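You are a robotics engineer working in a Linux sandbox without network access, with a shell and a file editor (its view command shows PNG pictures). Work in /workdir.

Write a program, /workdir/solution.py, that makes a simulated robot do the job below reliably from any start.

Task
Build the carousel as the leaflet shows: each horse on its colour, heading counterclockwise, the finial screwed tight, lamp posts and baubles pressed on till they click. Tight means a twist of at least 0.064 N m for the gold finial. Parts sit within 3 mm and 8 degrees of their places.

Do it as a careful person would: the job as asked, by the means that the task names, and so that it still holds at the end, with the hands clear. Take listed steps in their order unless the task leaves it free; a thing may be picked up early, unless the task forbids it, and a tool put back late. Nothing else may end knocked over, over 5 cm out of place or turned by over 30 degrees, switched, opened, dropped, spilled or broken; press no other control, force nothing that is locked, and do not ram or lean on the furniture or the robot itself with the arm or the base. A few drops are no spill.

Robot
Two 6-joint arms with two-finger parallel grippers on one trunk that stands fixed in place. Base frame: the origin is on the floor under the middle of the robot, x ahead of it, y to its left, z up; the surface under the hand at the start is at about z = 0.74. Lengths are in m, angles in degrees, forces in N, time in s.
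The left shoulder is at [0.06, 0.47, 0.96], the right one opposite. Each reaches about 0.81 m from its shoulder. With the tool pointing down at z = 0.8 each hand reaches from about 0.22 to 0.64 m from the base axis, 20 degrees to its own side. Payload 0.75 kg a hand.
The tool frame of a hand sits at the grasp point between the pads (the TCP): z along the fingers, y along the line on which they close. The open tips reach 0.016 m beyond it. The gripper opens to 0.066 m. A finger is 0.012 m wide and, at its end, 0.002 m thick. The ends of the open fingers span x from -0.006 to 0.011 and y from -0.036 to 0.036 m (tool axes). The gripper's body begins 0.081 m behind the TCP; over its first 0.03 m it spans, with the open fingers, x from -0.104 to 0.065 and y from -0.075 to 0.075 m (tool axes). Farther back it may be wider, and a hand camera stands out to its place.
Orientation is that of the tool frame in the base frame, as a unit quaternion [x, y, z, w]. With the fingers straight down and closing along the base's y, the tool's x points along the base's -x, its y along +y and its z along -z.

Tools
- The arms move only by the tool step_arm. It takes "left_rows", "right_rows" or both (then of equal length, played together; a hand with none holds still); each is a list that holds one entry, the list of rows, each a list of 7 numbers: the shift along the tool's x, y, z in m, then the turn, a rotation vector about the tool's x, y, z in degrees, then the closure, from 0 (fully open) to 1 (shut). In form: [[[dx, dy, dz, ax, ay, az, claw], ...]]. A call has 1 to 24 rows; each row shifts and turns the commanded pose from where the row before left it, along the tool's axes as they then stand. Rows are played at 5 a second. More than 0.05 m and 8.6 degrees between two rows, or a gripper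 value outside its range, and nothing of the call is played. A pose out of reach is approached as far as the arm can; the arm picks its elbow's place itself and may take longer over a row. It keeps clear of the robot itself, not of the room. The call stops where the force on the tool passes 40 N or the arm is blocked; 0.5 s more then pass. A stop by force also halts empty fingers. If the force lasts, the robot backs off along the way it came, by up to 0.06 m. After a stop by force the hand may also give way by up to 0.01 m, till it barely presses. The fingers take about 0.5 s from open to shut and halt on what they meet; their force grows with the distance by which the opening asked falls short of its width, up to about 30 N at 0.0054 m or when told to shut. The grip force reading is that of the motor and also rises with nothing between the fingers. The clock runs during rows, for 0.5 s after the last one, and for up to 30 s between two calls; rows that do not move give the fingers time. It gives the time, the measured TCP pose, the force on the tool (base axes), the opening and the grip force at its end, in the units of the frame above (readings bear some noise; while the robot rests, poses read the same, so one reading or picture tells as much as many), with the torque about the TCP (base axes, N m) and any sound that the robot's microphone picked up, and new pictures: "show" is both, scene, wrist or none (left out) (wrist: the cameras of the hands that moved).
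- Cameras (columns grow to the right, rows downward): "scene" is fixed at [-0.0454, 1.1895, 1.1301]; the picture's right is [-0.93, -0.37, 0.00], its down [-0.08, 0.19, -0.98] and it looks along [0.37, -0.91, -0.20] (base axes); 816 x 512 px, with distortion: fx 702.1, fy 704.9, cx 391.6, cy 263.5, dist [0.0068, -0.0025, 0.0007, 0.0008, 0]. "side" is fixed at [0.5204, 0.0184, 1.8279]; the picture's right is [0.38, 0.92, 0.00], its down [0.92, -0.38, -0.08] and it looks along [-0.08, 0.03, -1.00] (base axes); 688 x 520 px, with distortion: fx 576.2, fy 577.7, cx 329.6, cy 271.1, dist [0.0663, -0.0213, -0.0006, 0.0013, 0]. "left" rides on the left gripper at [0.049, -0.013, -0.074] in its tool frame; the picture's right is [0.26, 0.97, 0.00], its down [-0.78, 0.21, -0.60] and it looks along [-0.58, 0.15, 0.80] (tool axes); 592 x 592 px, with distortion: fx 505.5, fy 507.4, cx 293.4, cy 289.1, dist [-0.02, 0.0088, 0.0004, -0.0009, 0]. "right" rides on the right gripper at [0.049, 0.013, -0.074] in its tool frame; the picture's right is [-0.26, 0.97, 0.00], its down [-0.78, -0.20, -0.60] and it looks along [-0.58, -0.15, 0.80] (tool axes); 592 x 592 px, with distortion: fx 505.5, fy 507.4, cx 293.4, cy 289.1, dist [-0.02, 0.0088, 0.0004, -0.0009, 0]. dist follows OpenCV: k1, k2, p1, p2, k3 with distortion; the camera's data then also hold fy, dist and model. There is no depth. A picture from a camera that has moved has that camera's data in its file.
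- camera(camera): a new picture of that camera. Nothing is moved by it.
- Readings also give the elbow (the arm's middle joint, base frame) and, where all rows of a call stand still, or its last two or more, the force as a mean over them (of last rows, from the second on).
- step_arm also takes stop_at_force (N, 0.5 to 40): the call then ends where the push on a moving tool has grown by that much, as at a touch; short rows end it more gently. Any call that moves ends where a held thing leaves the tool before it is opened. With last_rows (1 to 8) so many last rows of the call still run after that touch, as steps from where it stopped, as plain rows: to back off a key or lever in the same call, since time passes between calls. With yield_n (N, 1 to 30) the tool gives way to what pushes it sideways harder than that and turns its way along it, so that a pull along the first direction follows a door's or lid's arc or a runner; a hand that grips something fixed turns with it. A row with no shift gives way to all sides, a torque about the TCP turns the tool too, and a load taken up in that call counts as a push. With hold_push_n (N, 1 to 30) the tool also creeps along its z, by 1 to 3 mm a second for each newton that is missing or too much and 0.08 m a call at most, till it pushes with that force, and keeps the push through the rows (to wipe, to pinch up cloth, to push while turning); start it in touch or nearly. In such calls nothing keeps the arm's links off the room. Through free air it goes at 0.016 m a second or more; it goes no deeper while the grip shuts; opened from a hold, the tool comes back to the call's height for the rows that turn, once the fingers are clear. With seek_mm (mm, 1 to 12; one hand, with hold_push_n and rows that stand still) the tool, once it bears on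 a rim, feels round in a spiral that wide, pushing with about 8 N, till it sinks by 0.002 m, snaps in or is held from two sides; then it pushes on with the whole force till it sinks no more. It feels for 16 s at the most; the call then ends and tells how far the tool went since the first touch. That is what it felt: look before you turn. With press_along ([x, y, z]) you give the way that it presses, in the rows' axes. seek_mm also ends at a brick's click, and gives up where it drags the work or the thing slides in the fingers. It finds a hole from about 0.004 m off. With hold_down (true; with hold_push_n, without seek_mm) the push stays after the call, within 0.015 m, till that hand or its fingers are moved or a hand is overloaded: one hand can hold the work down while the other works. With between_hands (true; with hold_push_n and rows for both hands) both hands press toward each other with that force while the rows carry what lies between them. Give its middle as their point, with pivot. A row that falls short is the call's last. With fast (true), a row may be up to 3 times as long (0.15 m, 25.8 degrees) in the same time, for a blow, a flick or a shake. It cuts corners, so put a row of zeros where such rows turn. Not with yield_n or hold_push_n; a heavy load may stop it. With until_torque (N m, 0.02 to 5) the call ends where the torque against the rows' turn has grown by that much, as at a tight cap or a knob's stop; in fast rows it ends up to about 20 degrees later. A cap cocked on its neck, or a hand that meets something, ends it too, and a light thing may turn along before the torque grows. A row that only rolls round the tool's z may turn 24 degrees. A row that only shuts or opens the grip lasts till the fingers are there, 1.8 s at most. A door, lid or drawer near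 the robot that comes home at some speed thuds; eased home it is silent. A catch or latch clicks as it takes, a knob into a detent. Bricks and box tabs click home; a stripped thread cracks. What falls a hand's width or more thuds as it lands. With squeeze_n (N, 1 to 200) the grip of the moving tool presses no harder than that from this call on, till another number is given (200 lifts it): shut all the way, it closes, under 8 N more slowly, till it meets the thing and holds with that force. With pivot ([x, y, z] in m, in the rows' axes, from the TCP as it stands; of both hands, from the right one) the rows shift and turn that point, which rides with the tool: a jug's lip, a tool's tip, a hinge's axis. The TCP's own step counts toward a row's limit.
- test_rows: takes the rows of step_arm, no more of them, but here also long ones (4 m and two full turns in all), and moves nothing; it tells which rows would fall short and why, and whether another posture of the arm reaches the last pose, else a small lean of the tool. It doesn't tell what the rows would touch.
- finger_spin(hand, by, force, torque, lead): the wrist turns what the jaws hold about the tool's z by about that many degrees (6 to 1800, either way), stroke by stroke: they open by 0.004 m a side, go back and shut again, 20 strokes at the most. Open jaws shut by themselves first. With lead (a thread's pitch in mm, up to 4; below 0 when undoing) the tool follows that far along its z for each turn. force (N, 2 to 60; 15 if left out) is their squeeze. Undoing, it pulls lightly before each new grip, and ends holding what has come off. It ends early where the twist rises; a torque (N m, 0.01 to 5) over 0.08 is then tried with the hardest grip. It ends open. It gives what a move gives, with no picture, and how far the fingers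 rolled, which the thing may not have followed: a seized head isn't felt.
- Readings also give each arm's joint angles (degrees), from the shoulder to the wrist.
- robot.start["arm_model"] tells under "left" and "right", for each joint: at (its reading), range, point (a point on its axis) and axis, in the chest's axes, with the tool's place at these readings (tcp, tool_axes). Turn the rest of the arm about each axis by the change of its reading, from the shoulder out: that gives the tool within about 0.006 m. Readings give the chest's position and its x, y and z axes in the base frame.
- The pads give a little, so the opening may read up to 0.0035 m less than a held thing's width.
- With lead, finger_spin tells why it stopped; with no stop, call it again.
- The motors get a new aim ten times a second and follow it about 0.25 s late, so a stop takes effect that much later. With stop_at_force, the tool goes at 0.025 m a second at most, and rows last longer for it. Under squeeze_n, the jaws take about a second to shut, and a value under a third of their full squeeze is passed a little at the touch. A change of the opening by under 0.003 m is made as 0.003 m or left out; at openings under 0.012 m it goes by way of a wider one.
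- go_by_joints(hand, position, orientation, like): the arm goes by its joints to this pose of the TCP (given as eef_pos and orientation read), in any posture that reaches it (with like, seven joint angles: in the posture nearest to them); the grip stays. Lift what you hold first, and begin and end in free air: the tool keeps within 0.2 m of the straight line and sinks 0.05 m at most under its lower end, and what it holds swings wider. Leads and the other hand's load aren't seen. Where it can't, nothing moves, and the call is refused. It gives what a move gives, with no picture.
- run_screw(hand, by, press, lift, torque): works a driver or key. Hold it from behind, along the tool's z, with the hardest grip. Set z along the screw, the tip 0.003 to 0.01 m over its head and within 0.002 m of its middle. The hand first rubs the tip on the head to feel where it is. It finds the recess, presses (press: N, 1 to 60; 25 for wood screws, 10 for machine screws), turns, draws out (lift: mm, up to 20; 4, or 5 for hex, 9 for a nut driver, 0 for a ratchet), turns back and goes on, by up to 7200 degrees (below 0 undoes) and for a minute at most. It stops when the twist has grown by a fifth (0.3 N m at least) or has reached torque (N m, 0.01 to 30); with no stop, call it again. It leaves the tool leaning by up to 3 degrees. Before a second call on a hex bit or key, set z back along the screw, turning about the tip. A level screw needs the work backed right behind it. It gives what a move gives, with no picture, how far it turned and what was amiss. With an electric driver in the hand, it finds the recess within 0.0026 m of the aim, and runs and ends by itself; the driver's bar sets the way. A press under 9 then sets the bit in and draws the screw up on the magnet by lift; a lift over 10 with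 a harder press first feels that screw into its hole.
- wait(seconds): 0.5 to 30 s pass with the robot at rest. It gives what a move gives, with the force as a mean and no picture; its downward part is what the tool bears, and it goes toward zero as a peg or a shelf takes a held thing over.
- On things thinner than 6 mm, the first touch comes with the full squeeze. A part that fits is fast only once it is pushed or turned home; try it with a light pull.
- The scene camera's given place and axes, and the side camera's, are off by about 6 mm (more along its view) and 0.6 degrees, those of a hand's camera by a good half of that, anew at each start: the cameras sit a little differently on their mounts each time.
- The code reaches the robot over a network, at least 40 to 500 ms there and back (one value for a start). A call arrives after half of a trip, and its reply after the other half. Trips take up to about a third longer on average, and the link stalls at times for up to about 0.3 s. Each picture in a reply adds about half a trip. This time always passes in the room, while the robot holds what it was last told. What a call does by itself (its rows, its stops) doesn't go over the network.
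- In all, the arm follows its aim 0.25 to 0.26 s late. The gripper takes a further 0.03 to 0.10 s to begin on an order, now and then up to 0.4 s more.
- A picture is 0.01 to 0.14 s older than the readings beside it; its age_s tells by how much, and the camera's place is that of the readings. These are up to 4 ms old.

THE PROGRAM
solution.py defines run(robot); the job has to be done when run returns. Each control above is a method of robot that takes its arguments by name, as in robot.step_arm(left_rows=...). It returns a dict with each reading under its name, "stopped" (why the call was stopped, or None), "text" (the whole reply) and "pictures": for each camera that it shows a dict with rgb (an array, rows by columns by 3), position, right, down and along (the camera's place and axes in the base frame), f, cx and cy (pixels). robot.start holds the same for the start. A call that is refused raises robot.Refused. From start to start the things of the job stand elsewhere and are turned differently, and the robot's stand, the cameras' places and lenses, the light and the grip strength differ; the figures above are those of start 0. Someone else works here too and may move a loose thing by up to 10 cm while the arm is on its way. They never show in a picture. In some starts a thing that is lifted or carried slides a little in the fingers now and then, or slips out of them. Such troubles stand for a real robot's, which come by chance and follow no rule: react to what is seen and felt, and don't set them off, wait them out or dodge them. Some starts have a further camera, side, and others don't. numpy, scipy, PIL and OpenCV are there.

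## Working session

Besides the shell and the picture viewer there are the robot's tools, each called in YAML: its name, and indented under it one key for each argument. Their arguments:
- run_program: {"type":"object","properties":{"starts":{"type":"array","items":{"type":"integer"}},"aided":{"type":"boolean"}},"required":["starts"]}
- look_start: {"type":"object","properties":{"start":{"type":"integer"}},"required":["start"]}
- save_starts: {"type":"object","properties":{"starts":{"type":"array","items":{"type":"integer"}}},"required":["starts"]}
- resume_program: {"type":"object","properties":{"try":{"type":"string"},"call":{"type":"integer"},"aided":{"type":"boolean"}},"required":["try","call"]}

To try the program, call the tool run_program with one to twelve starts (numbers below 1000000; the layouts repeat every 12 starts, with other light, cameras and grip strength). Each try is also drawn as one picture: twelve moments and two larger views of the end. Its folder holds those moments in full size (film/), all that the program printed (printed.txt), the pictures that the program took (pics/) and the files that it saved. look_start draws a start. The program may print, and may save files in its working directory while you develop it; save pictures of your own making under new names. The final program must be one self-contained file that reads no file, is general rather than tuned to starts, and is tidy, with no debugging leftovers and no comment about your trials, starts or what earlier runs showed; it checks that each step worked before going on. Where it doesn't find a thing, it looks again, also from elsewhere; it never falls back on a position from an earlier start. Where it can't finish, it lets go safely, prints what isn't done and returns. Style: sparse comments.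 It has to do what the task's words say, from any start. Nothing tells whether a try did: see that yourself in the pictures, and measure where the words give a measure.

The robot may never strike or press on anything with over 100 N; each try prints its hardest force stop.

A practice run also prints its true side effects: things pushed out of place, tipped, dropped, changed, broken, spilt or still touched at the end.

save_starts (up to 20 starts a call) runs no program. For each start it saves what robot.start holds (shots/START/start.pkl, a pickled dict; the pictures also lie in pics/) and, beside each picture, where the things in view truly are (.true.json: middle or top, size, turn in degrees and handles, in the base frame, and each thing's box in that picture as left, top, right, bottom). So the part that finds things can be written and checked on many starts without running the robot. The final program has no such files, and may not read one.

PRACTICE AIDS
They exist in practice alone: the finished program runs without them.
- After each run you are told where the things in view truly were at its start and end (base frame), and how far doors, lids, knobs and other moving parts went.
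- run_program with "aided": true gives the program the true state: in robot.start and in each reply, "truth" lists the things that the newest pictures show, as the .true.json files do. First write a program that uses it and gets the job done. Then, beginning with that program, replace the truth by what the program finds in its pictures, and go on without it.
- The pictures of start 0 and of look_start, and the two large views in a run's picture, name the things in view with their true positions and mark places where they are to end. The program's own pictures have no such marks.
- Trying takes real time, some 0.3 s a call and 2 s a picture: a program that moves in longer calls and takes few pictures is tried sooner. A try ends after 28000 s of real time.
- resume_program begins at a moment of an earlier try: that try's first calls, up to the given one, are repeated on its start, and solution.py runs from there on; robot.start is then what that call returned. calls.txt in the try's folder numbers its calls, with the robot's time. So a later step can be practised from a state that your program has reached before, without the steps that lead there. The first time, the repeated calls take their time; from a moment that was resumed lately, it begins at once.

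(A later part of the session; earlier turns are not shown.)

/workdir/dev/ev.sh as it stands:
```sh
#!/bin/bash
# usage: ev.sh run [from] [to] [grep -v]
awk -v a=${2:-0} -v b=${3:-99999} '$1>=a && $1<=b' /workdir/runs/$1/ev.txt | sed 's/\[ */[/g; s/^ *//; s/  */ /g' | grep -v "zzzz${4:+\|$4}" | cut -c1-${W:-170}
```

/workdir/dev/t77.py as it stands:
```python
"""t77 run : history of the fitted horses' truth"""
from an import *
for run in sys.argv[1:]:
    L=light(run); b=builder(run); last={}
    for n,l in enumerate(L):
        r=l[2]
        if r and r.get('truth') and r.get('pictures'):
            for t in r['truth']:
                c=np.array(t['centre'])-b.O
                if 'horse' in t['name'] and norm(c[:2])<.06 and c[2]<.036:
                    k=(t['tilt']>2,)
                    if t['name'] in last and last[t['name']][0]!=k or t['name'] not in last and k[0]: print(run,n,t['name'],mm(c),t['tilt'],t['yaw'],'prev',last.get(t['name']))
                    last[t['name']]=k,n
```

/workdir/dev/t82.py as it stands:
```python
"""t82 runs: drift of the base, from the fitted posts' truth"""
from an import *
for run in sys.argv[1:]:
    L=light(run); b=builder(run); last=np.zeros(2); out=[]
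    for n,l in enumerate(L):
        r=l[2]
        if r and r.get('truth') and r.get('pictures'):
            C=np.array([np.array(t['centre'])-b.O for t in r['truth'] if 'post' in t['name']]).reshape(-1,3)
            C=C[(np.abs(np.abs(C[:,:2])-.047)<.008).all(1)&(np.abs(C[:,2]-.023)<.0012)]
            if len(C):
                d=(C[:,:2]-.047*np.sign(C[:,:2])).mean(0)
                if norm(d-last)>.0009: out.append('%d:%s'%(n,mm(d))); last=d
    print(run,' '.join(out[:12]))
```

run_program:
  starts: [120,121,122,123,124,125,126,127,128,129,130,131]
  aided: true

```text
start 120: the program ran to its end; ended at 2213 s after 1293 calls; force stops 0; side effects: none; picture: runs/032_start120/film.png
truly, at the start (base frame, m): pink horse middle [0.371, -0.019, 0.784], turned 127.0 degrees; teal horse middle [0.383, 0.048, 0.784], turned -172.0 degrees; purple horse middle [0.53, -0.045, 0.789], turned -90.0 degrees; white horse middle [0.31, -0.138, 0.784], turned 173.0 degrees; lower column middle [0.474, -0.33, 0.765], turned -93.0 degrees; upper column middle [0.53, -0.195, 0.797], turned -90.0 degrees; striped canopy middle [0.39, 0.314, 0.772], turned -11.0 degrees; lamp post middle [0.653, -0.068, 0.753], turned -6.0 degrees; lamp post middle [0.578, -0.094, 0.759], turned -20.0 degrees; lamp post middle [0.605, 0.199, 0.759], turned -74.0 degrees; lamp post middle [0.578, -0.155, 0.759], turned 57.0 degrees; gold finial middle [0.404, 0.19, 0.752], turned 78.0 degrees; purple bauble middle [0.572, 0.396, 0.76], turned 142.0 degrees; purple bauble middle [0.627, 0.343, 0.763], turned -90.0 degrees; purple bauble middle [0.629, 0.073, 0.76], turned -143.0 degrees; purple bauble middle [0.666, 0.113, 0.748], turned -91.0 degrees
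truly, at the end (base frame, m): pink horse middle [0.477, 0.096, 0.824], turned -90.0 degrees; teal horse middle [0.53, 0.051, 0.824], turned 0.0 degrees; purple horse middle [0.573, 0.104, 0.824], turned 90.0 degrees; white horse middle [0.521, 0.148, 0.824], turned 180.0 degrees; lower column middle [0.525, 0.1, 0.805], turned -91.0 degrees; upper column middle [0.525, 0.1, 0.872], turned -2.0 degrees; striped canopy middle [0.525, 0.1, 0.893], turned 89.0 degrees; lamp post middle [0.478, 0.053, 0.813], turned 32.0 degrees; lamp post middle [0.573, 0.146, 0.813], turned 56.0 degrees; lamp post middle [0.479, 0.147, 0.813], turned 115.0 degrees; lamp post middle [0.572, 0.052, 0.813], turned 144.0 degrees; gold finial middle [0.525, 0.1, 0.933], turned -41.0 degrees; purple bauble middle [0.524, 0.046, 0.902], turned -170.0 degrees; purple bauble middle [0.527, 0.154, 0.902], turned -136.0 degrees; purple bauble middle [0.579, 0.099, 0.902], turned -3.0 degrees; purple bauble middle [0.471, 0.102, 0.902], turned -160.0 degrees
done 16 t2213 ok

start 121: the program ran to its end; ended at 2253 s after 1256 calls; force stops 0; side effects: none; picture: runs/032_start121/film.png
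truly, at the start (base frame, m): pink horse middle [0.318, -0.239, 0.784], turned -108.0 degrees; teal horse middle [0.355, -0.107, 0.784], turned 8.0 degrees; purple horse middle [0.53, -0.245, 0.789], turned -90.0 degrees; white horse middle [0.325, -0.159, 0.784], turned -109.0 degrees; lower column middle [0.462, -0.452, 0.765], turned -54.0 degrees; upper column middle [0.355, -0.412, 0.757], turned -67.0 degrees; striped canopy middle [0.427, 0.092, 0.775], turned 3.0 degrees; lamp post middle [0.629, -0.318, 0.759], turned -18.0 degrees; lamp post middle [0.676, -0.306, 0.747], turned 38.0 degrees; lamp post middle [0.642, -0.192, 0.759], turned 58.0 degrees; lamp post middle [0.606, -0.402, 0.759], turned -65.0 degrees; gold finial middle [0.498, 0.212, 0.764], turned -125.0 degrees; purple bauble middle [0.565, 0.167, 0.76], turned 21.0 degrees; purple bauble middle [0.629, 0.172, 0.76], turned 72.0 degrees; purple bauble middle [0.638, -0.081, 0.76], turned -20.0 degrees; purple bauble middle [0.602, 0.09, 0.76], turned -58.0 degrees
truly, at the end (base frame, m): pink horse middle [0.478, -0.104, 0.824], turned -90.0 degrees; teal horse middle [0.531, -0.148, 0.824], turned 0.0 degrees; purple horse middle [0.575, -0.096, 0.824], turned 90.0 degrees; white horse middle [0.522, -0.052, 0.824], turned 179.0 degrees; lower column middle [0.527, -0.1, 0.805], turned -90.0 degrees; upper column middle [0.526, -0.1, 0.872], turned 180.0 degrees; striped canopy middle [0.526, -0.099, 0.893], turned 2.0 degrees; lamp post middle [0.574, -0.054, 0.813], turned 118.0 degrees; lamp post middle [0.48, -0.053, 0.813], turned -79.0 degrees; lamp post middle [0.479, -0.147, 0.813], turned 150.0 degrees; lamp post middle [0.573, -0.148, 0.813], turned -133.0 degrees;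 gold finial middle [0.526, -0.1, 0.933], turned 13.0 degrees; purple bauble middle [0.525, -0.045, 0.902], turned 164.0 degrees; purple bauble middle [0.528, -0.153, 0.902], turned 138.0 degrees; purple bauble middle [0.472, -0.101, 0.902], turned -154.0 degrees; purple bauble middle [0.58, -0.097, 0.902], turned 9.0 degrees
done 16 t2253 ok

start 122: the program ran to its end; ended at 873 s after 477 calls; force stops 3, the hardest at 43 N; side effects: none; picture: runs/032_start122/film.png
truly, at the start (base frame, m): pink horse middle [0.345, -0.15, 0.784], turned 109.0 degrees; teal horse middle [0.322, -0.049, 0.784], turned -11.0 degrees; purple horse middle [0.358, 0.06, 0.784], turned 22.0 degrees; white horse middle [0.38, 0.003, 0.784], turned -103.0 degrees; lower column middle [0.37, -0.184, 0.757], turned 96.0 degrees; upper column middle [0.53, -0.195, 0.797], turned -90.0 degrees; striped canopy middle [0.51, 0.28, 0.775], turned -90.0 degrees; lamp post middle [0.644, 0.205, 0.759], turned -1.0 degrees; lamp post middle [0.62, -0.033, 0.759], turned -63.0 degrees; lamp post middle [0.558, -0.124, 0.759], turned 64.0 degrees; lamp post middle [0.655, -0.138, 0.753], turned -15.0 degrees; gold finial middle [0.389, 0.24, 0.752], turned -166.0 degrees; purple bauble middle [0.6, 0.386, 0.76], turned -147.0 degrees; purple bauble middle [0.627, 0.343, 0.763], turned -90.0 degrees; purple bauble middle [0.649, 0.311, 0.76], turned -89.0 degrees; purple bauble middle [0.627, 0.239, 0.763], turned -90.0 degrees
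truly, at the end (base frame, m): pink horse middle [0.345, -0.15, 0.784], turned 109.0 degrees; teal horse middle [0.322, -0.049, 0.784], turned -11.0 degrees; purple horse middle [0.358, 0.06, 0.784], turned 22.0 degrees; white horse middle [0.38, 0.003, 0.784], turned -103.0 degrees; lower column middle [0.37, -0.184, 0.757], turned 96.0 degrees; upper column middle [0.53, -0.195, 0.797], turned -90.0 degrees; striped canopy middle [0.51, 0.28, 0.775], turned -90.0 degrees; lamp post middle [0.463, 0.075, 0.813], turned 35.0 degrees; lamp post middle [0.587, 0.026, 0.813], turned -98.0 degrees; lamp post middle [0.55, 0.112, 0.813], turned -75.0 degrees; lamp post middle [0.5, -0.011, 0.813], turned 166.0 degrees; gold finial middle [0.389, 0.24, 0.752], turned -166.0 degrees; purple bauble middle [0.6, 0.386, 0.76], turned -147.0 degrees; purple bauble middle [0.627, 0.343, 0.763], turned -90.0 degrees; purple bauble middle [0.532, 0.492, 0.748], turned -166.0 degrees; purple bauble middle [0.348, 0.136, 0.751], turned -154.0 degrees
done 3 t873 END too many troubles

start 123: the program ran to its end; ended at 2026 s after 1176 calls; force stops 0; side effects: none; picture: runs/032_start123/film.png
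truly, at the start (base frame, m): pink horse middle [0.465, -0.33, 0.789], turned -90.0 degrees; teal horse middle [0.367, -0.179, 0.784], turned -165.0 degrees; purple horse middle [0.357, -0.128, 0.784], turned -171.0 degrees; white horse middle [0.53, -0.33, 0.789], turned -90.0 degrees; lower column middle [0.448, -0.455, 0.765], turned 107.0 degrees; upper column middle [0.329, -0.313, 0.792], turned -138.0 degrees; striped canopy middle [0.468, 0.081, 0.775], turned 105.0 degrees; lamp post middle [0.664, -0.267, 0.747], turned -12.0 degrees; lamp post middle [0.636, -0.108, 0.759], turned 29.0 degrees; lamp post middle [0.642, -0.144, 0.757], turned 25.0 degrees; lamp post middle [0.653, -0.39, 0.755], turned -14.0 degrees; gold finial middle [0.536, 0.221, 0.764], turned -2.0 degrees; purple bauble middle [0.569, 0.195, 0.76], turned -167.0 degrees; purple bauble middle [0.627, 0.184, 0.76], turned -134.0 degrees; purple bauble middle [0.593, 0.114, 0.76], turned -75.0 degrees; purple bauble middle [0.59, -0.201, 0.76], turned -106.0 degrees
truly, at the end (base frame, m): pink horse middle [0.478, -0.104, 0.824], turned -89.0 degrees; teal horse middle [0.53, -0.148, 0.824], turned 0.0 degrees; purple horse middle [0.573, -0.096, 0.824], turned 90.0 degrees; white horse middle [0.521, -0.052, 0.824], turned -180.0 degrees; lower column middle [0.526, -0.1, 0.805], turned -90.0 degrees; upper column middle [0.526, -0.1, 0.872], turned -1.0 degrees; striped canopy middle [0.526, -0.1, 0.893], turned 86.0 degrees; lamp post middle [0.478, -0.147, 0.813], turned -6.0 degrees; lamp post middle [0.479, -0.053, 0.813], turned -56.0 degrees; lamp post middle [0.572, -0.147, 0.813], turned -150.0 degrees; lamp post middle [0.573, -0.053, 0.813], turned -90.0 degrees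; gold finial middle [0.526, -0.1, 0.933], turned 63.0 degrees; purple bauble middle [0.53, -0.046, 0.902], turned 104.0 degrees; purple bauble middle [0.472, -0.096, 0.902], turned 123.0 degrees; purple bauble middle [0.522, -0.154, 0.902], turned -55.0 degrees; purple bauble middle [0.58, -0.104, 0.902], turned -108.0 degrees
done 16 t2026 ok

start 124: the program ran to its end; ended at 1815 s after 1163 calls; force stops 0; side effects: none; picture: runs/032_start124/film.png
truly, at the start (base frame, m): pink horse middle [0.403, -0.268, 0.784], turned 68.0 degrees; teal horse middle [0.465, -0.145, 0.789], turned -90.0 degrees; purple horse middle [0.53, -0.145, 0.789], turned -90.0 degrees; white horse middle [0.53, -0.23, 0.789], turned -90.0 degrees; lower column middle [0.329, -0.373, 0.765], turned -146.0 degrees; upper column middle [0.341, -0.063, 0.792], turned 151.0 degrees; striped canopy middle [0.51, 0.18, 0.775], turned -90.0 degrees; lamp post middle [0.656, -0.185, 0.753], turned -60.0 degrees; lamp post middle [0.625, -0.068, 0.759], turned -22.0 degrees; lamp post middle [0.64, -0.222, 0.759], turned -74.0 degrees; lamp post middle [0.615, -0.302, 0.759], turned -3.0 degrees; gold finial middle [0.475, 0.308, 0.764], turned -32.0 degrees; purple bauble middle [0.611, 0.281, 0.76], turned 17.0 degrees; purple bauble middle [0.564, 0.297, 0.76], turned 66.0 degrees; purple bauble middle [0.682, 0.232, 0.748], turned 82.0 degrees; purple bauble middle [0.637, 0.094, 0.76], turned -37.0 degrees
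truly, at the end (base frame, m): pink horse middle [0.478, -0.004, 0.824], turned -90.0 degrees; teal horse middle [0.53, -0.048, 0.824], turned -1.0 degrees; purple horse middle [0.574, 0.005, 0.824], turned 90.0 degrees; white horse middle [0.521, 0.048, 0.824], turned 180.0 degrees; lower column middle [0.525, 0.0, 0.805], turned 89.0 degrees; upper column middle [0.525, 0.0, 0.872], turned -92.0 degrees; striped canopy middle [0.525, 0.0, 0.893], turned 177.0 degrees; lamp post middle [0.478, -0.047, 0.813], turned 147.0 degrees; lamp post middle [0.479, 0.047, 0.813], turned 167.0 degrees; lamp post middle [0.572, -0.047, 0.813], turned -179.0 degrees; lamp post middle [0.573, 0.047, 0.813], turned 136.0 degrees; gold finial middle [0.525, 0.0, 0.933], turned 26.0 degrees; purple bauble middle [0.579, -0.003, 0.902], turned 93.0 degrees; purple bauble middle [0.527, 0.054, 0.902], turned 84.0 degrees; purple bauble middle [0.522, -0.054, 0.902], turned -94.0 degrees; purple bauble middle [0.471, 0.002, 0.902], turned 89.0 degrees
done 16 t1815 ok

start 125: the program ran to its end; ended at 2313 s after 1248 calls; force stops 0; side effects: none; picture: runs/032_start125/film.png
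truly, at the start (base frame, m): pink horse middle [0.465, -0.23, 0.789], turned -90.0 degrees; teal horse middle [0.357, 0.0, 0.784], turned 0.0 degrees; purple horse middle [0.402, -0.081, 0.784], turned -87.0 degrees; white horse middle [0.53, -0.23, 0.789], turned -90.0 degrees; lower column middle [0.414, -0.408, 0.765], turned 160.0 degrees; upper column middle [0.342, -0.184, 0.757], turned 81.0 degrees; striped canopy middle [0.422, 0.226, 0.775], turned 16.0 degrees; lamp post middle [0.566, -0.174, 0.759], turned 9.0 degrees; lamp post middle [0.662, -0.084, 0.747], turned 0.0 degrees; lamp post middle [0.667, -0.178, 0.747], turned -28.0 degrees; lamp post middle [0.59, -0.267, 0.759], turned -14.0 degrees; gold finial middle [0.511, 0.344, 0.749], turned -162.0 degrees; purple bauble middle [0.601, 0.297, 0.76], turned 120.0 degrees; purple bauble middle [0.626, 0.233, 0.76], turned -10.0 degrees; purple bauble middle [0.631, 0.013, 0.76], turned -102.0 degrees; purple bauble middle [0.671, 0.133, 0.748], turned 112.0 degrees
truly, at the end (base frame, m): pink horse middle [0.478, -0.003, 0.824], turned -90.0 degrees; teal horse middle [0.53, -0.047, 0.824], turned -1.0 degrees; purple horse middle [0.574, 0.005, 0.824], turned 89.0 degrees; white horse middle [0.522, 0.049, 0.824], turned 179.0 degrees; lower column middle [0.526, 0.001, 0.805], turned -91.0 degrees; upper column middle [0.527, 0.001, 0.872], turned -91.0 degrees; striped canopy middle [0.527, 0.001, 0.893], turned -179.0 degrees; lamp post middle [0.479, 0.049, 0.813], turned -104.0 degrees; lamp post middle [0.478, -0.045, 0.813], turned -110.0 degrees; lamp post middle [0.572, -0.046, 0.813], turned 152.0 degrees; lamp post middle [0.573, 0.048, 0.813], turned -171.0 degrees; gold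 finial middle [0.527, 0.001, 0.933], turned -6.0 degrees; purple bauble middle [0.473, 0.0, 0.902], turned 76.0 degrees; purple bauble middle [0.528, -0.053, 0.902], turned -175.0 degrees; purple bauble middle [0.525, 0.055, 0.902], turned 144.0 degrees; purple bauble middle [0.581, 0.002, 0.902], turned -9.0 degrees
done 16 t2312 ok

start 126: the program ran to its end; ended at 1796 s after 1135 calls; force stops 0; side effects: none; picture: runs/032_start126/film.png
truly, at the start (base frame, m): pink horse middle [0.357, -0.256, 0.784], turned -129.0 degrees; teal horse middle [0.353, -0.022, 0.784], turned 3.0 degrees; purple horse middle [0.405, -0.149, 0.784], turned -46.0 degrees; white horse middle [0.343, -0.086, 0.784], turned -165.0 degrees; lower column middle [0.451, -0.403, 0.765], turned 129.0 degrees; upper column middle [0.53, -0.295, 0.797], turned -90.0 degrees; striped canopy middle [0.396, 0.218, 0.772], turned -94.0 degrees; lamp post middle [0.644, 0.066, 0.759], turned -47.0 degrees; lamp post middle [0.592, -0.216, 0.759], turned -76.0 degrees; lamp post middle [0.559, -0.217, 0.759], turned -43.0 degrees; lamp post middle [0.635, -0.3, 0.759], turned -29.0 degrees; gold finial middle [0.509, 0.359, 0.752], turned -173.0 degrees; purple bauble middle [0.627, 0.295, 0.763], turned -90.0 degrees; purple bauble middle [0.591, 0.278, 0.76], turned -4.0 degrees; purple bauble middle [0.662, 0.105, 0.748], turned 35.0 degrees; purple bauble middle [0.623, -0.149, 0.76], turned 114.0 degrees
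truly, at the end (base frame, m): pink horse middle [0.478, -0.005, 0.824], turned -90.0 degrees; teal horse middle [0.531, -0.048, 0.824], turned -1.0 degrees; purple horse middle [0.574, 0.005, 0.824], turned 90.0 degrees; white horse middle [0.522, 0.048, 0.824], turned 180.0 degrees; lower column middle [0.526, 0.0, 0.805], turned 178.0 degrees; upper column middle [0.526, 0.0, 0.872], turned -3.0 degrees; striped canopy middle [0.525, 0.0, 0.893], turned 1.0 degrees; lamp post middle [0.573, 0.047, 0.813], turned 151.0 degrees; lamp post middle [0.479, 0.047, 0.813], turned -179.0 degrees; lamp post middle [0.573, -0.047, 0.813], turned -130.0 degrees; lamp post middle [0.479, -0.047, 0.813], turned 156.0 degrees; gold finial middle [0.526, 0.0, 0.933], turned -9.0 degrees; purple bauble middle [0.526, -0.054, 0.902], turned -56.0 degrees; purple bauble middle [0.579, 0.001, 0.902], turned 97.0 degrees; purple bauble middle [0.524, 0.054, 0.902], turned 120.0 degrees; purple bauble middle [0.471, -0.001, 0.902], turned 98.0 degrees
done 16 t1796 ok

start 127: the program ran to its end; ended at 1899 s after 971 calls; force stops 0; side effects: none; picture: runs/032_start127/film.png
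truly, at the start (base frame, m): pink horse middle [0.411, -0.026, 0.784], turned 45.0 degrees; teal horse middle [0.412, 0.04, 0.784], turned 43.0 degrees; purple horse middle [0.406, -0.172, 0.784], turned -7.0 degrees; white horse middle [0.403, -0.133, 0.784], turned -170.0 degrees; lower column middle [0.47, -0.279, 0.765], turned 88.0 degrees; upper column middle [0.53, -0.195, 0.797], turned -90.0 degrees; striped canopy middle [0.447, 0.307, 0.775], turned 107.0 degrees; lamp post middle [0.601, -0.048, 0.759], turned -144.0 degrees; lamp post middle [0.565, -0.089, 0.759], turned -65.0 degrees; lamp post middle [0.622, -0.085, 0.759], turned -26.0 degrees; lamp post middle [0.634, -0.186, 0.759], turned 68.0 degrees; gold finial middle [0.552, 0.473, 0.749], turned 177.0 degrees; purple bauble middle [0.598, 0.362, 0.76], turned -37.0 degrees; purple bauble middle [0.583, 0.398, 0.76], turned -165.0 degrees; purple bauble middle [0.637, -0.044, 0.76], turned 77.0 degrees; purple bauble middle [0.571, 0.288, 0.76], turned -107.0 degrees
truly, at the end (base frame, m): pink horse middle [0.478, 0.096, 0.824], turned -91.0 degrees; teal horse middle [0.529, 0.052, 0.824], turned 0.0 degrees; purple horse middle [0.573, 0.105, 0.824], turned 90.0 degrees; white horse middle [0.521, 0.148, 0.824], turned -180.0 degrees; lower column middle [0.525, 0.1, 0.805], turned -180.0 degrees; upper column middle [0.525, 0.1, 0.872], turned 1.0 degrees; striped canopy middle [0.525, 0.099, 0.893], turned -90.0 degrees; lamp post middle [0.478, 0.053, 0.813], turned -19.0 degrees; lamp post middle [0.573, 0.147, 0.813], turned 10.0 degrees; lamp post middle [0.572, 0.053, 0.813], turned -118.0 degrees; lamp post middle [0.479, 0.147, 0.813], turned -136.0 degrees; gold finial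 middle [0.525, 0.1, 0.933], turned 138.0 degrees; purple bauble middle [0.526, 0.153, 0.902], turned 70.0 degrees; purple bauble middle [0.471, 0.1, 0.902], turned 97.0 degrees; purple bauble middle [0.579, 0.099, 0.902], turned 113.0 degrees; purple bauble middle [0.525, 0.045, 0.902], turned 172.0 degrees
done 16 t1899 ok

start 128: the program ran to its end; ended at 2093 s after 1334 calls; force stops 0; side effects: none; picture: runs/032_start128/film.png
truly, at the start (base frame, m): pink horse middle [0.333, -0.226, 0.784], turned 164.0 degrees; teal horse middle [0.346, -0.063, 0.784], turned -31.0 degrees; purple horse middle [0.292, -0.125, 0.784], turned 37.0 degrees; white horse middle [0.53, -0.23, 0.789], turned -90.0 degrees; lower column middle [0.401, -0.328, 0.765], turned 119.0 degrees; upper column middle [0.53, -0.295, 0.797], turned -90.0 degrees; striped canopy middle [0.51, 0.18, 0.775], turned -90.0 degrees; lamp post middle [0.557, -0.162, 0.759], turned 9.0 degrees; lamp post middle [0.663, -0.085, 0.753], turned 29.0 degrees; lamp post middle [0.635, -0.199, 0.759], turned 4.0 degrees; lamp post middle [0.573, -0.277, 0.759], turned 59.0 degrees; gold finial middle [0.51, 0.295, 0.769], turned -90.0 degrees; purple bauble middle [0.593, 0.289, 0.76], turned 138.0 degrees; purple bauble middle [0.659, 0.24, 0.751], turned 18.0 degrees; purple bauble middle [0.662, 0.075, 0.748], turned 81.0 degrees; purple bauble middle [0.575, -0.11, 0.76], turned 162.0 degrees
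truly, at the end (base frame, m): pink horse middle [0.477, -0.005, 0.824], turned -90.0 degrees; teal horse middle [0.529, -0.048, 0.824], turned 0.0 degrees; purple horse middle [0.573, 0.004, 0.824], turned 90.0 degrees; white horse middle [0.521, 0.048, 0.824], turned 179.0 degrees; lower column middle [0.525, 0.0, 0.805], turned 87.0 degrees; upper column middle [0.525, 0.0, 0.872], turned -6.0 degrees; striped canopy middle [0.525, 0.0, 0.893], turned -5.0 degrees; lamp post middle [0.572, 0.047, 0.813], turned -170.0 degrees; lamp post middle [0.478, 0.047, 0.813], turned -159.0 degrees; lamp post middle [0.478, -0.047, 0.813], turned -76.0 degrees; lamp post middle [0.572, -0.047, 0.813], turned -138.0 degrees; gold finial middle [0.525, 0.0, 0.933], turned 178.0 degrees; purple bauble middle [0.472, 0.004, 0.902], turned 80.0 degrees; purple bauble middle [0.521, -0.054, 0.902], turned -4.0 degrees; purple bauble middle [0.579, -0.004, 0.902], turned -147.0 degrees; purple bauble middle [0.53, 0.054, 0.902], turned 68.0 degrees
done 16 t2093 ok

start 129: the program ran to its end; ended at 2604 s after 1490 calls; force stops 0; side effects: none; picture: runs/032_start129/film.png
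truly, at the start (base frame, m): pink horse middle [0.386, -0.015, 0.784], turned 70.0 degrees; teal horse middle [0.465, -0.145, 0.789], turned -90.0 degrees; purple horse middle [0.342, -0.16, 0.784], turned 114.0 degrees; white horse middle [0.53, -0.23, 0.789], turned -90.0 degrees; lower column middle [0.431, -0.381, 0.757], turned -5.0 degrees; upper column middle [0.53, -0.295, 0.797], turned -90.0 degrees; striped canopy middle [0.406, 0.203, 0.773], turned 93.0 degrees; lamp post middle [0.577, 0.113, 0.759], turned 35.0 degrees; lamp post middle [0.555, -0.183, 0.759], turned 83.0 degrees; lamp post middle [0.651, -0.153, 0.755], turned 6.0 degrees; lamp post middle [0.558, -0.255, 0.759], turned -55.0 degrees; gold finial middle [0.41, 0.088, 0.749], turned 105.0 degrees; purple bauble middle [0.584, 0.232, 0.76], turned -172.0 degrees; purple bauble middle [0.634, 0.276, 0.76], turned -100.0 degrees; purple bauble middle [0.642, 0.027, 0.76], turned -60.0 degrees; purple bauble middle [0.585, -0.125, 0.76], turned 156.0 degrees
truly, at the end (base frame, m): pink horse middle [0.478, -0.004, 0.824], turned -90.0 degrees; teal horse middle [0.534, -0.048, 0.824], turned 0.0 degrees; purple horse middle [0.573, 0.004, 0.824], turned 90.0 degrees; white horse middle [0.522, 0.048, 0.824], turned -180.0 degrees; lower column middle [0.526, 0.0, 0.805], turned 92.0 degrees; upper column middle [0.526, 0.0, 0.872], turned 2.0 degrees; striped canopy middle [0.526, 0.0, 0.893], turned 101.0 degrees; lamp post middle [0.572, -0.047, 0.813], turned 178.0 degrees; lamp post middle [0.479, 0.047, 0.813], turned 122.0 degrees; lamp post middle [0.573, 0.047, 0.813], turned -114.0 degrees; lamp post middle [0.478, -0.047, 0.813], turned 114.0 degrees; gold finial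 middle [0.526, 0.0, 0.933], turned -11.0 degrees; purple bauble middle [0.536, -0.053, 0.902], turned -178.0 degrees; purple bauble middle [0.473, -0.011, 0.902], turned 83.0 degrees; purple bauble middle [0.579, 0.01, 0.902], turned 142.0 degrees; purple bauble middle [0.515, 0.053, 0.902], turned -176.0 degrees
done 16 t2604 ok

start 130: the program ran to its end; ended at 2396 s after 1243 calls; force stops 0; side effects: none; picture: runs/032_start130/film.png
truly, at the start (base frame, m): pink horse middle [0.465, -0.33, 0.789], turned -90.0 degrees; teal horse middle [0.353, -0.358, 0.784], turned -132.0 degrees; purple horse middle [0.53, -0.245, 0.789], turned -90.0 degrees; white horse middle [0.409, -0.142, 0.784], turned -89.0 degrees; lower column middle [0.335, -0.426, 0.765], turned 145.0 degrees; upper column middle [0.33, -0.144, 0.792], turned -158.0 degrees; striped canopy middle [0.51, 0.08, 0.775], turned -90.0 degrees; lamp post middle [0.645, -0.139, 0.759], turned -38.0 degrees; lamp post middle [0.635, -0.051, 0.759], turned 67.0 degrees; lamp post middle [0.597, -0.205, 0.759], turned -11.0 degrees; lamp post middle [0.625, -0.373, 0.759], turned -20.0 degrees; gold finial middle [0.462, 0.202, 0.764], turned 78.0 degrees; purple bauble middle [0.598, 0.19, 0.76], turned -122.0 degrees; purple bauble middle [0.612, 0.152, 0.76], turned -23.0 degrees; purple bauble middle [0.677, 0.144, 0.748], turned -25.0 degrees; purple bauble middle [0.674, -0.213, 0.748], turned 178.0 degrees
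truly, at the end (base frame, m): pink horse middle [0.477, -0.104, 0.824], turned -91.0 degrees; teal horse middle [0.53, -0.148, 0.824], turned 0.0 degrees; purple horse middle [0.573, -0.096, 0.824], turned 89.0 degrees; white horse middle [0.521, -0.052, 0.824], turned 180.0 degrees; lower column middle [0.525, -0.1, 0.805], turned 180.0 degrees; upper column middle [0.526, -0.101, 0.872], turned 90.0 degrees; striped canopy middle [0.526, -0.1, 0.893], turned -180.0 degrees; lamp post middle [0.478, -0.147, 0.813], turned -117.0 degrees; lamp post middle [0.478, -0.053, 0.813], turned 120.0 degrees; lamp post middle [0.572, -0.053, 0.813], turned 168.0 degrees; lamp post middle [0.572, -0.147, 0.813], turned -103.0 degrees; gold finial middle [0.526, -0.101, 0.933], turned 37.0 degrees; purple bauble middle [0.526, -0.046, 0.902], turned 103.0 degrees; purple bauble middle [0.526, -0.154, 0.902], turned 152.0 degrees; purple bauble middle [0.58, -0.1, 0.902], turned 86.0 degrees; purple bauble middle [0.472, -0.1, 0.902], turned 98.0 degrees
done 16 t2395 ok

start 131: the program ran to its end; ended at 1905 s after 1066 calls; force stops 0; side effects: none; picture: runs/032_start131/film.png
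truly, at the start (base frame, m): pink horse middle [0.465, -0.33, 0.789], turned -90.0 degrees; teal horse middle [0.405, -0.218, 0.784], turned -37.0 degrees; purple horse middle [0.365, -0.373, 0.784], turned -63.0 degrees; white horse middle [0.53, -0.33, 0.789], turned -90.0 degrees; lower column middle [0.472, -0.478, 0.765], turned -68.0 degrees; upper column middle [0.338, -0.098, 0.757], turned -109.0 degrees; striped canopy middle [0.51, 0.08, 0.775], turned -90.0 degrees; lamp post middle [0.571, -0.21, 0.759], turned -52.0 degrees; lamp post middle [0.569, -0.243, 0.759], turned 79.0 degrees; lamp post middle [0.612, -0.221, 0.759], turned 12.0 degrees; lamp post middle [0.608, -0.394, 0.759], turned -60.0 degrees; gold finial middle [0.547, 0.258, 0.757], turned 91.0 degrees; purple bauble middle [0.606, 0.209, 0.76], turned -130.0 degrees; purple bauble middle [0.612, 0.151, 0.76], turned -35.0 degrees; purple bauble middle [0.639, -0.063, 0.76], turned -92.0 degrees; purple bauble middle [0.641, -0.14, 0.76], turned 56.0 degrees
truly, at the end (base frame, m): pink horse middle [0.478, -0.104, 0.824], turned -90.0 degrees; teal horse middle [0.53, -0.148, 0.824], turned 0.0 degrees; purple horse middle [0.575, -0.095, 0.824], turned 90.0 degrees; white horse middle [0.522, -0.052, 0.824], turned -180.0 degrees; lower column middle [0.527, -0.1, 0.805], turned 91.0 degrees; upper column middle [0.527, -0.1, 0.872], turned 91.0 degrees; striped canopy middle [0.527, -0.1, 0.893], turned -89.0 degrees; lamp post middle [0.573, -0.053, 0.813], turned -143.0 degrees; lamp post middle [0.573, -0.147, 0.813], turned -139.0 degrees; lamp post middle [0.479, -0.147, 0.813], turned 134.0 degrees; lamp post middle [0.479, -0.053, 0.813], turned -113.0 degrees;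 gold finial middle [0.527, -0.1, 0.933], turned -8.0 degrees; purple bauble middle [0.473, -0.101, 0.902], turned 98.0 degrees; purple bauble middle [0.525, -0.046, 0.902], turned 95.0 degrees; purple bauble middle [0.528, -0.154, 0.902], turned -131.0 degrees; purple bauble middle [0.581, -0.099, 0.902], turned -176.0 degrees
done 16 t1904 ok
```

```bash
cd /workdir; W=150 bash dev/ev.sh 032_start122 215 400 "seek\|recover" | head -60
```

```text
220 t424 sight -> (-42.3,-399.8,-43.3) [true-(0.3,-0.2,0.3) tilt90 yaw155 vs tilt89 yaw154]
220 t424 step 1 post ck=424.1 cpu57 wall627 mem296
220 t424 grasp post (-42.3,-399.8,-43.3) r az 64 lean 0 roll 0 camover op24
222 t430 sight -> (-42.2,-400.0,-41.6) [true-(0.2,-0.0,-1.4) tilt90 yaw155 vs tilt88 yaw154]
229 t443 feel_hold -> op11.6 [true-(-0.0,-0.7,-1.0) tilt90 yaw153 vs tilt88 yaw154]
229 t443 put_down (-29.0,-422.4,-43.2) tilt90 ()
236 t455 grasp post (-40.5,-402.5,-43.2) r az -52 lean 43 roll 7 camunder op24
240 t461 sight -> (-41.1,-399.4,-41.6) [true-(1.1,-1.6,-1.4) tilt90 yaw-150 vs tilt89 yaw-149]
246 t472 feel_hold -> op12.4 [true-(1.2,-2.0,-1.1) tilt90 yaw-148 vs tilt88 yaw-149]
255 t488 line_up -> az 62 lean 47 roll 0 camover [true-(-0.3,-0.6,-0.1) tilt1 yaw-121 vs tilt1 yaw-172]
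258 t494 peck -> True (-0.9,-0.4,0.0)
261 t497 sink -> True (-0.2,-1.2,-0.3)
266 t505 HEARD snap
266 t505 press -> clicks+1 z-floor 3.3 F[4. 3. 12.]
269 t509 step 2 post ck=508.8 cpu62 wall743 mem296
269 t509 grasp post (118.9,105.0,-31.2) l az -80 lean 36 roll 7 camunder op24
273 t517 TROUBLE the lamp post is not where it was @ persist step set_in fetch grasp sight
274 t518 find post
280 t527 TROUBLE the lamp post is not where it was @ build persist find sight
280 t527 step 2 post ck=527.0 cpu65 wall762 mem296
280 t527 grasp post (68.3,106.6,-30.8) l az -97 lean 35 roll 0 camunder op24
282 t532 sight -> (68.3,108.3,-30.1) [true-(-0.3,-1.3,-0.9) tilt90 yaw171 vs tilt89 yaw173]
288 t543 feel_hold -> op12.4 [true-(0.2,-1.6,-0.2) tilt90 yaw169 vs tilt89 yaw175]
297 t558 line_up -> az 2 lean 53 roll -1 camover [true-(0.3,0.2,0.5) tilt1 yaw7 vs tilt1 yaw165]
302 t568 peck -> True (-1.1,-0.2,1.3)
305 t572 sink -> True (0.6,0.1,0.9)
308 t576 HEARD snap
308 t576 press -> clicks+1 z-floor 4.8 F[-2. 4. 14.]
311 t580 step 3 post ck=580.2 cpu67 wall835 mem296
311 t580 grasp post (129.5,-238.6,-37.2) r az 59 lean 40 roll 12 camunder op57
315 t588 sight -> (130.0,-238.4,-36.9) [true-(-0.0,0.4,-0.1) tilt111 yaw-15 vs tilt110 yaw79]
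321 t598 feel_hold -> op45.2 [true-(1.0,0.8,-0.7) tilt110 yaw-13 vs tilt110 yaw80]
321 t598 set_aside right
321 t598 put_down (-256.7,-76.8,-38.2) tilt97 (2,)
328 t611 find post
337 t626 sight -> (-244.0,-56.3,-43.8) [true-(-0.0,0.3,0.8) tilt90 yaw149 vs tilt91 yaw-40]
337 t626 grasp post (-244.0,-56.3,-43.8) r az 88 lean 15 roll 7 camunder op24
342 t634 sight -> (-244.2,-56.3,-42.1) [true-(0.2,0.3,-0.9) tilt90 yaw149 vs tilt90 yaw-33]
348 t645 feel_hold -> op11.6 [true-(0.2,0.4,-0.2) tilt90 yaw149 vs tilt90 yaw-35]
348 t645 put_down (-20.6,-414.0,-43.2) tilt90 ()
356 t660 grasp post (-40.5,-402.5,-43.2) r az -29 lean 49 roll 0 camunder op24
361 t669 sight -> (-42.2,-402.3,-41.9) [true-(2.2,-1.7,-1.1) tilt90 yaw-120 vs tilt89 yaw65]
368 t682 feel_hold -> op12.6 [true-(2.0,-0.7,-0.7) tilt90 yaw-121 vs tilt88 yaw64]
376 t696 line_up -> az 15 lean 39 roll 1 camover [true-(-1.6,-1.0,0.4) tilt1 yaw145 vs tilt1 yaw7]
381 t708 peck -> True (0.4,0.1,2.6)
384 t711 sink -> True (1.6,1.9,1.3)
393 t723 HEARD snap
393 t723 STOPPED press/n3 stopped in row 2 (right hand): the force on the tool passed its limit at 40 N (the readings are from after the stop); the co
393 t723 TROUBLE the right arm was stopped @ persist step set_in press play take_stock
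394 t724 set_aside right
394 t724 put_down (-34.5,-398.0,-50.0) tilt0 ()
395 t726 STOPPED hover/n3 stopped in row 3 (right hand): the force on the tool passed its limit at 40 N (the readings are from after the stop); the co
395 t726 TROUBLE the right arm was stopped @ hover move travel glide play take_stock
396 t727 set_aside right
396 t727 put_down (-34.5,-398.0,-50.0) tilt0 ()
398 t730 STOPPED cross/n3 stopped (right hand): the force on the tool passed its limit at 43 N (the readings are from after the stop); the commanded p
398 t730 TROUBLE the right arm was stopped @ move travel cross swing_far swing take_stock
399 t731 set_aside right
399 t731 put_down (-34.5,-398.0,-50.0) tilt0 ()
400 t733 STOPPED cross/n3 stopped (right hand): the held thing left the tool; the commanded pose is now the measured one
```

```bash
cd /workdir; python3 dev/t77.py 032_start129; python3 dev/t82.py 032_start122; n=$(grep "step 10" runs/032_start129/ev.txt | head -1 | awk '{print $1}'); W=140 bash dev/ev.sh 032_start129 $n 9999 "resistance\|seek\|recover\|grasp \|sight ->" | head -70
```

```text
032_start129 957 teal horse (9.0,-47.0,34.0) 6 0.0 prev ((False,), 941)
032_start122 273:(-0.0,-2.0)
646 t1170 inspect -> (0.0,-0.0,0.0) [0.3 -0.2 0.1] [true-(1.3,0.2,0.4) tilt0 yaw-3 vs tilt0 yaw90]
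646 t1170 step 10 purpleH ck=1170.5 cpu120 wall1553 mem486
650 t1176 inspect -> (-0.2,1.5,1.0) [0.9 -0.3 0.2] [true-(0.2,-1.5,-1.1) tilt0 yaw90 vs tilt0 yaw90]
650 t1176 step 10 whiteH ck=1175.5 cpu120 wall1558 mem486
655 t1184 inspect -> (0.4,0.4,0.2) [-0.2 0.1 -0.2] [true-(0.6,-0.4,-0.2) tilt0 yaw-180 vs tilt0 yaw179]
655 t1184 step 10 tealH ck=1183.8 cpu121 wall1566 mem486
660 t1193 inspect -> (-0.3,-0.4,0.0) [-0.1 0.2 -0. ] [true-(0.3,0.4,0.0) tilt0 yaw0 vs tilt0 yaw0]
660 t1193 step 10 pinkH ck=1193.4 cpu122 wall1576 mem486
666 t1203 inspect -> (0.4,0.4,0.1) [-0.1 -0.2 -0.1] [true-(0.6,0.6,-0.1) tilt0 yaw-90 vs tilt0 yaw-90]
666 t1203 step 10 canopy ck=1203.3 cpu123 wall1585 mem486
677 t1226 feel_hold -> op28.1 [true-(0.4,0.1,-0.1) tilt8 yaw93 vs tilt7 yaw3]
698 t1252 line_up -> az -4 lean 47 roll 0 camover [true-(1.1,0.5,-0.1) tilt0 yaw88 vs tilt0 yaw-1]
702 t1262 peck -> True (-0.3,1.1,49.7)
709 t1271 sink -> True (-0.7,0.4,-1.4)
717 t1283 inspect -> (-0.2,0.7,0.4) [-0. 0.4 0.1] [true-(1.6,0.5,-0.0) tilt0 yaw93 vs tilt0 yaw2]
717 t1283 step 11 finial ck=1282.7 cpu128 wall1682 mem486
723 t1294 find finial
731 t1307 TROUBLE the finial is not where it was @ build persist find sight
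731 t1307 step 11 finial ck=1306.7 cpu132 wall1703 mem486
739 t1323 feel_hold -> op22.4 [true-(-2.5,8.7,-0.7) tilt108 yaw174 vs tilt108 yaw133]
739 t1323 put_down (-44.7,215.4,-26.1) tilt86 ()
763 t1364 feel_hold -> op21.5 [true-(3.5,22.7,-5.7) tilt107 yaw151 vs tilt81 yaw140]
771 t1379 line_up -> az -75 lean 42 roll 0 camover [true-(-0.4,-4.4,-22.4) tilt168 yaw144 vs tilt10 yaw123]
780 t1396 line_up -> az -54 lean 34 roll -4 camover [true-(0.3,-0.8,-22.7) tilt178 yaw158 vs tilt0 yaw137]
789 t1419 peck -> False (-1.9,-3.8,16.6)
797 t1434 line_up -> az -55 lean 31 roll -3 camover [true-(-0.9,0.4,-22.9) tilt179 yaw158 vs tilt1 yaw136]
798 t1437 TROUBLE the left hand falls short @ step set_in enter peck poise confirm
800 t1439 set_aside left
800 t1439 put_down (-37.5,233.5,-38.0) tilt0 ()
807 t1452 set_aside left
807 t1452 put_down (-37.5,233.5,-38.0) tilt0 ()
811 t1462 STOPPED land/n3 stopped in row 8 (left hand): the held thing left the tool; the commanded pose is now the measured one
811 t1462 TROUBLE the finial slipped out of the hand @ set_aside put_down poise land play take_stock
812 t1463 find finial
819 t1473 TROUBLE the finial is not where it was @ build persist find sight
819 t1473 step 11 finial ck=1473.0 cpu148 wall1960 mem486
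828 t1490 feel_hold -> op22.4 [true-(-11.3,18.3,-6.1) tilt108 yaw-151 vs tilt71 yaw-50]
837 t1504 line_up -> az -84 lean 48 roll 0 camunder [true-(-0.4,-0.6,-22.7) tilt179 yaw175 vs tilt1 yaw-82]
838 t1508 TROUBLE the left hand falls short @ step set_in enter peck poise confirm
840 t1510 set_aside left
840 t1510 put_down (-37.5,233.5,-38.0) tilt0 ()
845 t1520 set_aside left
845 t1520 put_down (-37.5,233.5,-38.0) tilt0 ()
855 t1538 find 
855 t1538 step 11 finial ck=1537.6 cpu151 wall2060 mem486
866 t1556 feel_hold -> op22.1 [true-(-1.6,-3.7,-9.2) tilt115 yaw-20 vs tilt19 yaw21]
876 t1572 TROUBLE the finial does not sit well in the hand @ build persist step set_in enter line_up
878 t1575 set_aside left
878 t1575 put_down (-213.2,-13.6,-39.8) tilt59 (2,)
886 t1591 find finial
894 t1604 find 
894 t1604 step 11 finial ck=1603.5 cpu157 wall2139 mem486
903 t1621 feel_hold -> op22.4 [true-(-4.4,22.0,-7.5) tilt108 yaw135 vs tilt71 yaw-84]
911 t1637 line_up -> az 59 lean 31 roll 0 camover [true-(-0.2,-0.6,-23.1) tilt178 yaw-108 vs tilt2 yaw58]
920 t1660 peck -> False (0.1,1.0,16.3)
926 t1669 line_up -> az 59 lean 31 roll 0 camover [true-(0.3,-1.3,-23.2) tilt178 yaw-109 vs tilt2 yaw58]
935 t1693 peck -> False (0.3,0.9,5.9)
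941 t1702 TROUBLE the finial does not sit well in the hand @ build persist step set_in enter line_up
943 t1705 set_aside right
943 t1705 put_down (-180.0,-84.5,-50.0) tilt0 ()
953 t1724 find 
953 t1724 step 11 finial ck=1723.6 cpu163 wall2384 mem486
965 t1743 feel_hold -> op22.4 [true-(0.5,-1.1,-0.1) tilt109 yaw-94 vs tilt107 yaw19]
974 t1759 line_up -> az 77 lean 67 roll 2 camover [true-(0.1,-0.6,0.4) tilt2 yaw90 vs tilt2 yaw11]
978 t1769 peck -> True (-0.4,0.1,-0.6)
981 t1772 sink -> True (-0.3,0.2,-0.4)
990 t1787 inspect -> (0.4,-0.2,0.1) [-0. -0.2 0. ] [true-(-0.1,-0.5,-0.4) tilt0 yaw90 vs tilt0 yaw12]
998 t1805 wind right n12 az 85 lean 39 roll 0 camunder
1324 t2315 wind -> z125.7
1326 t2318 step 12 bauble ck=2317.8 cpu174 wall3328 mem486
```

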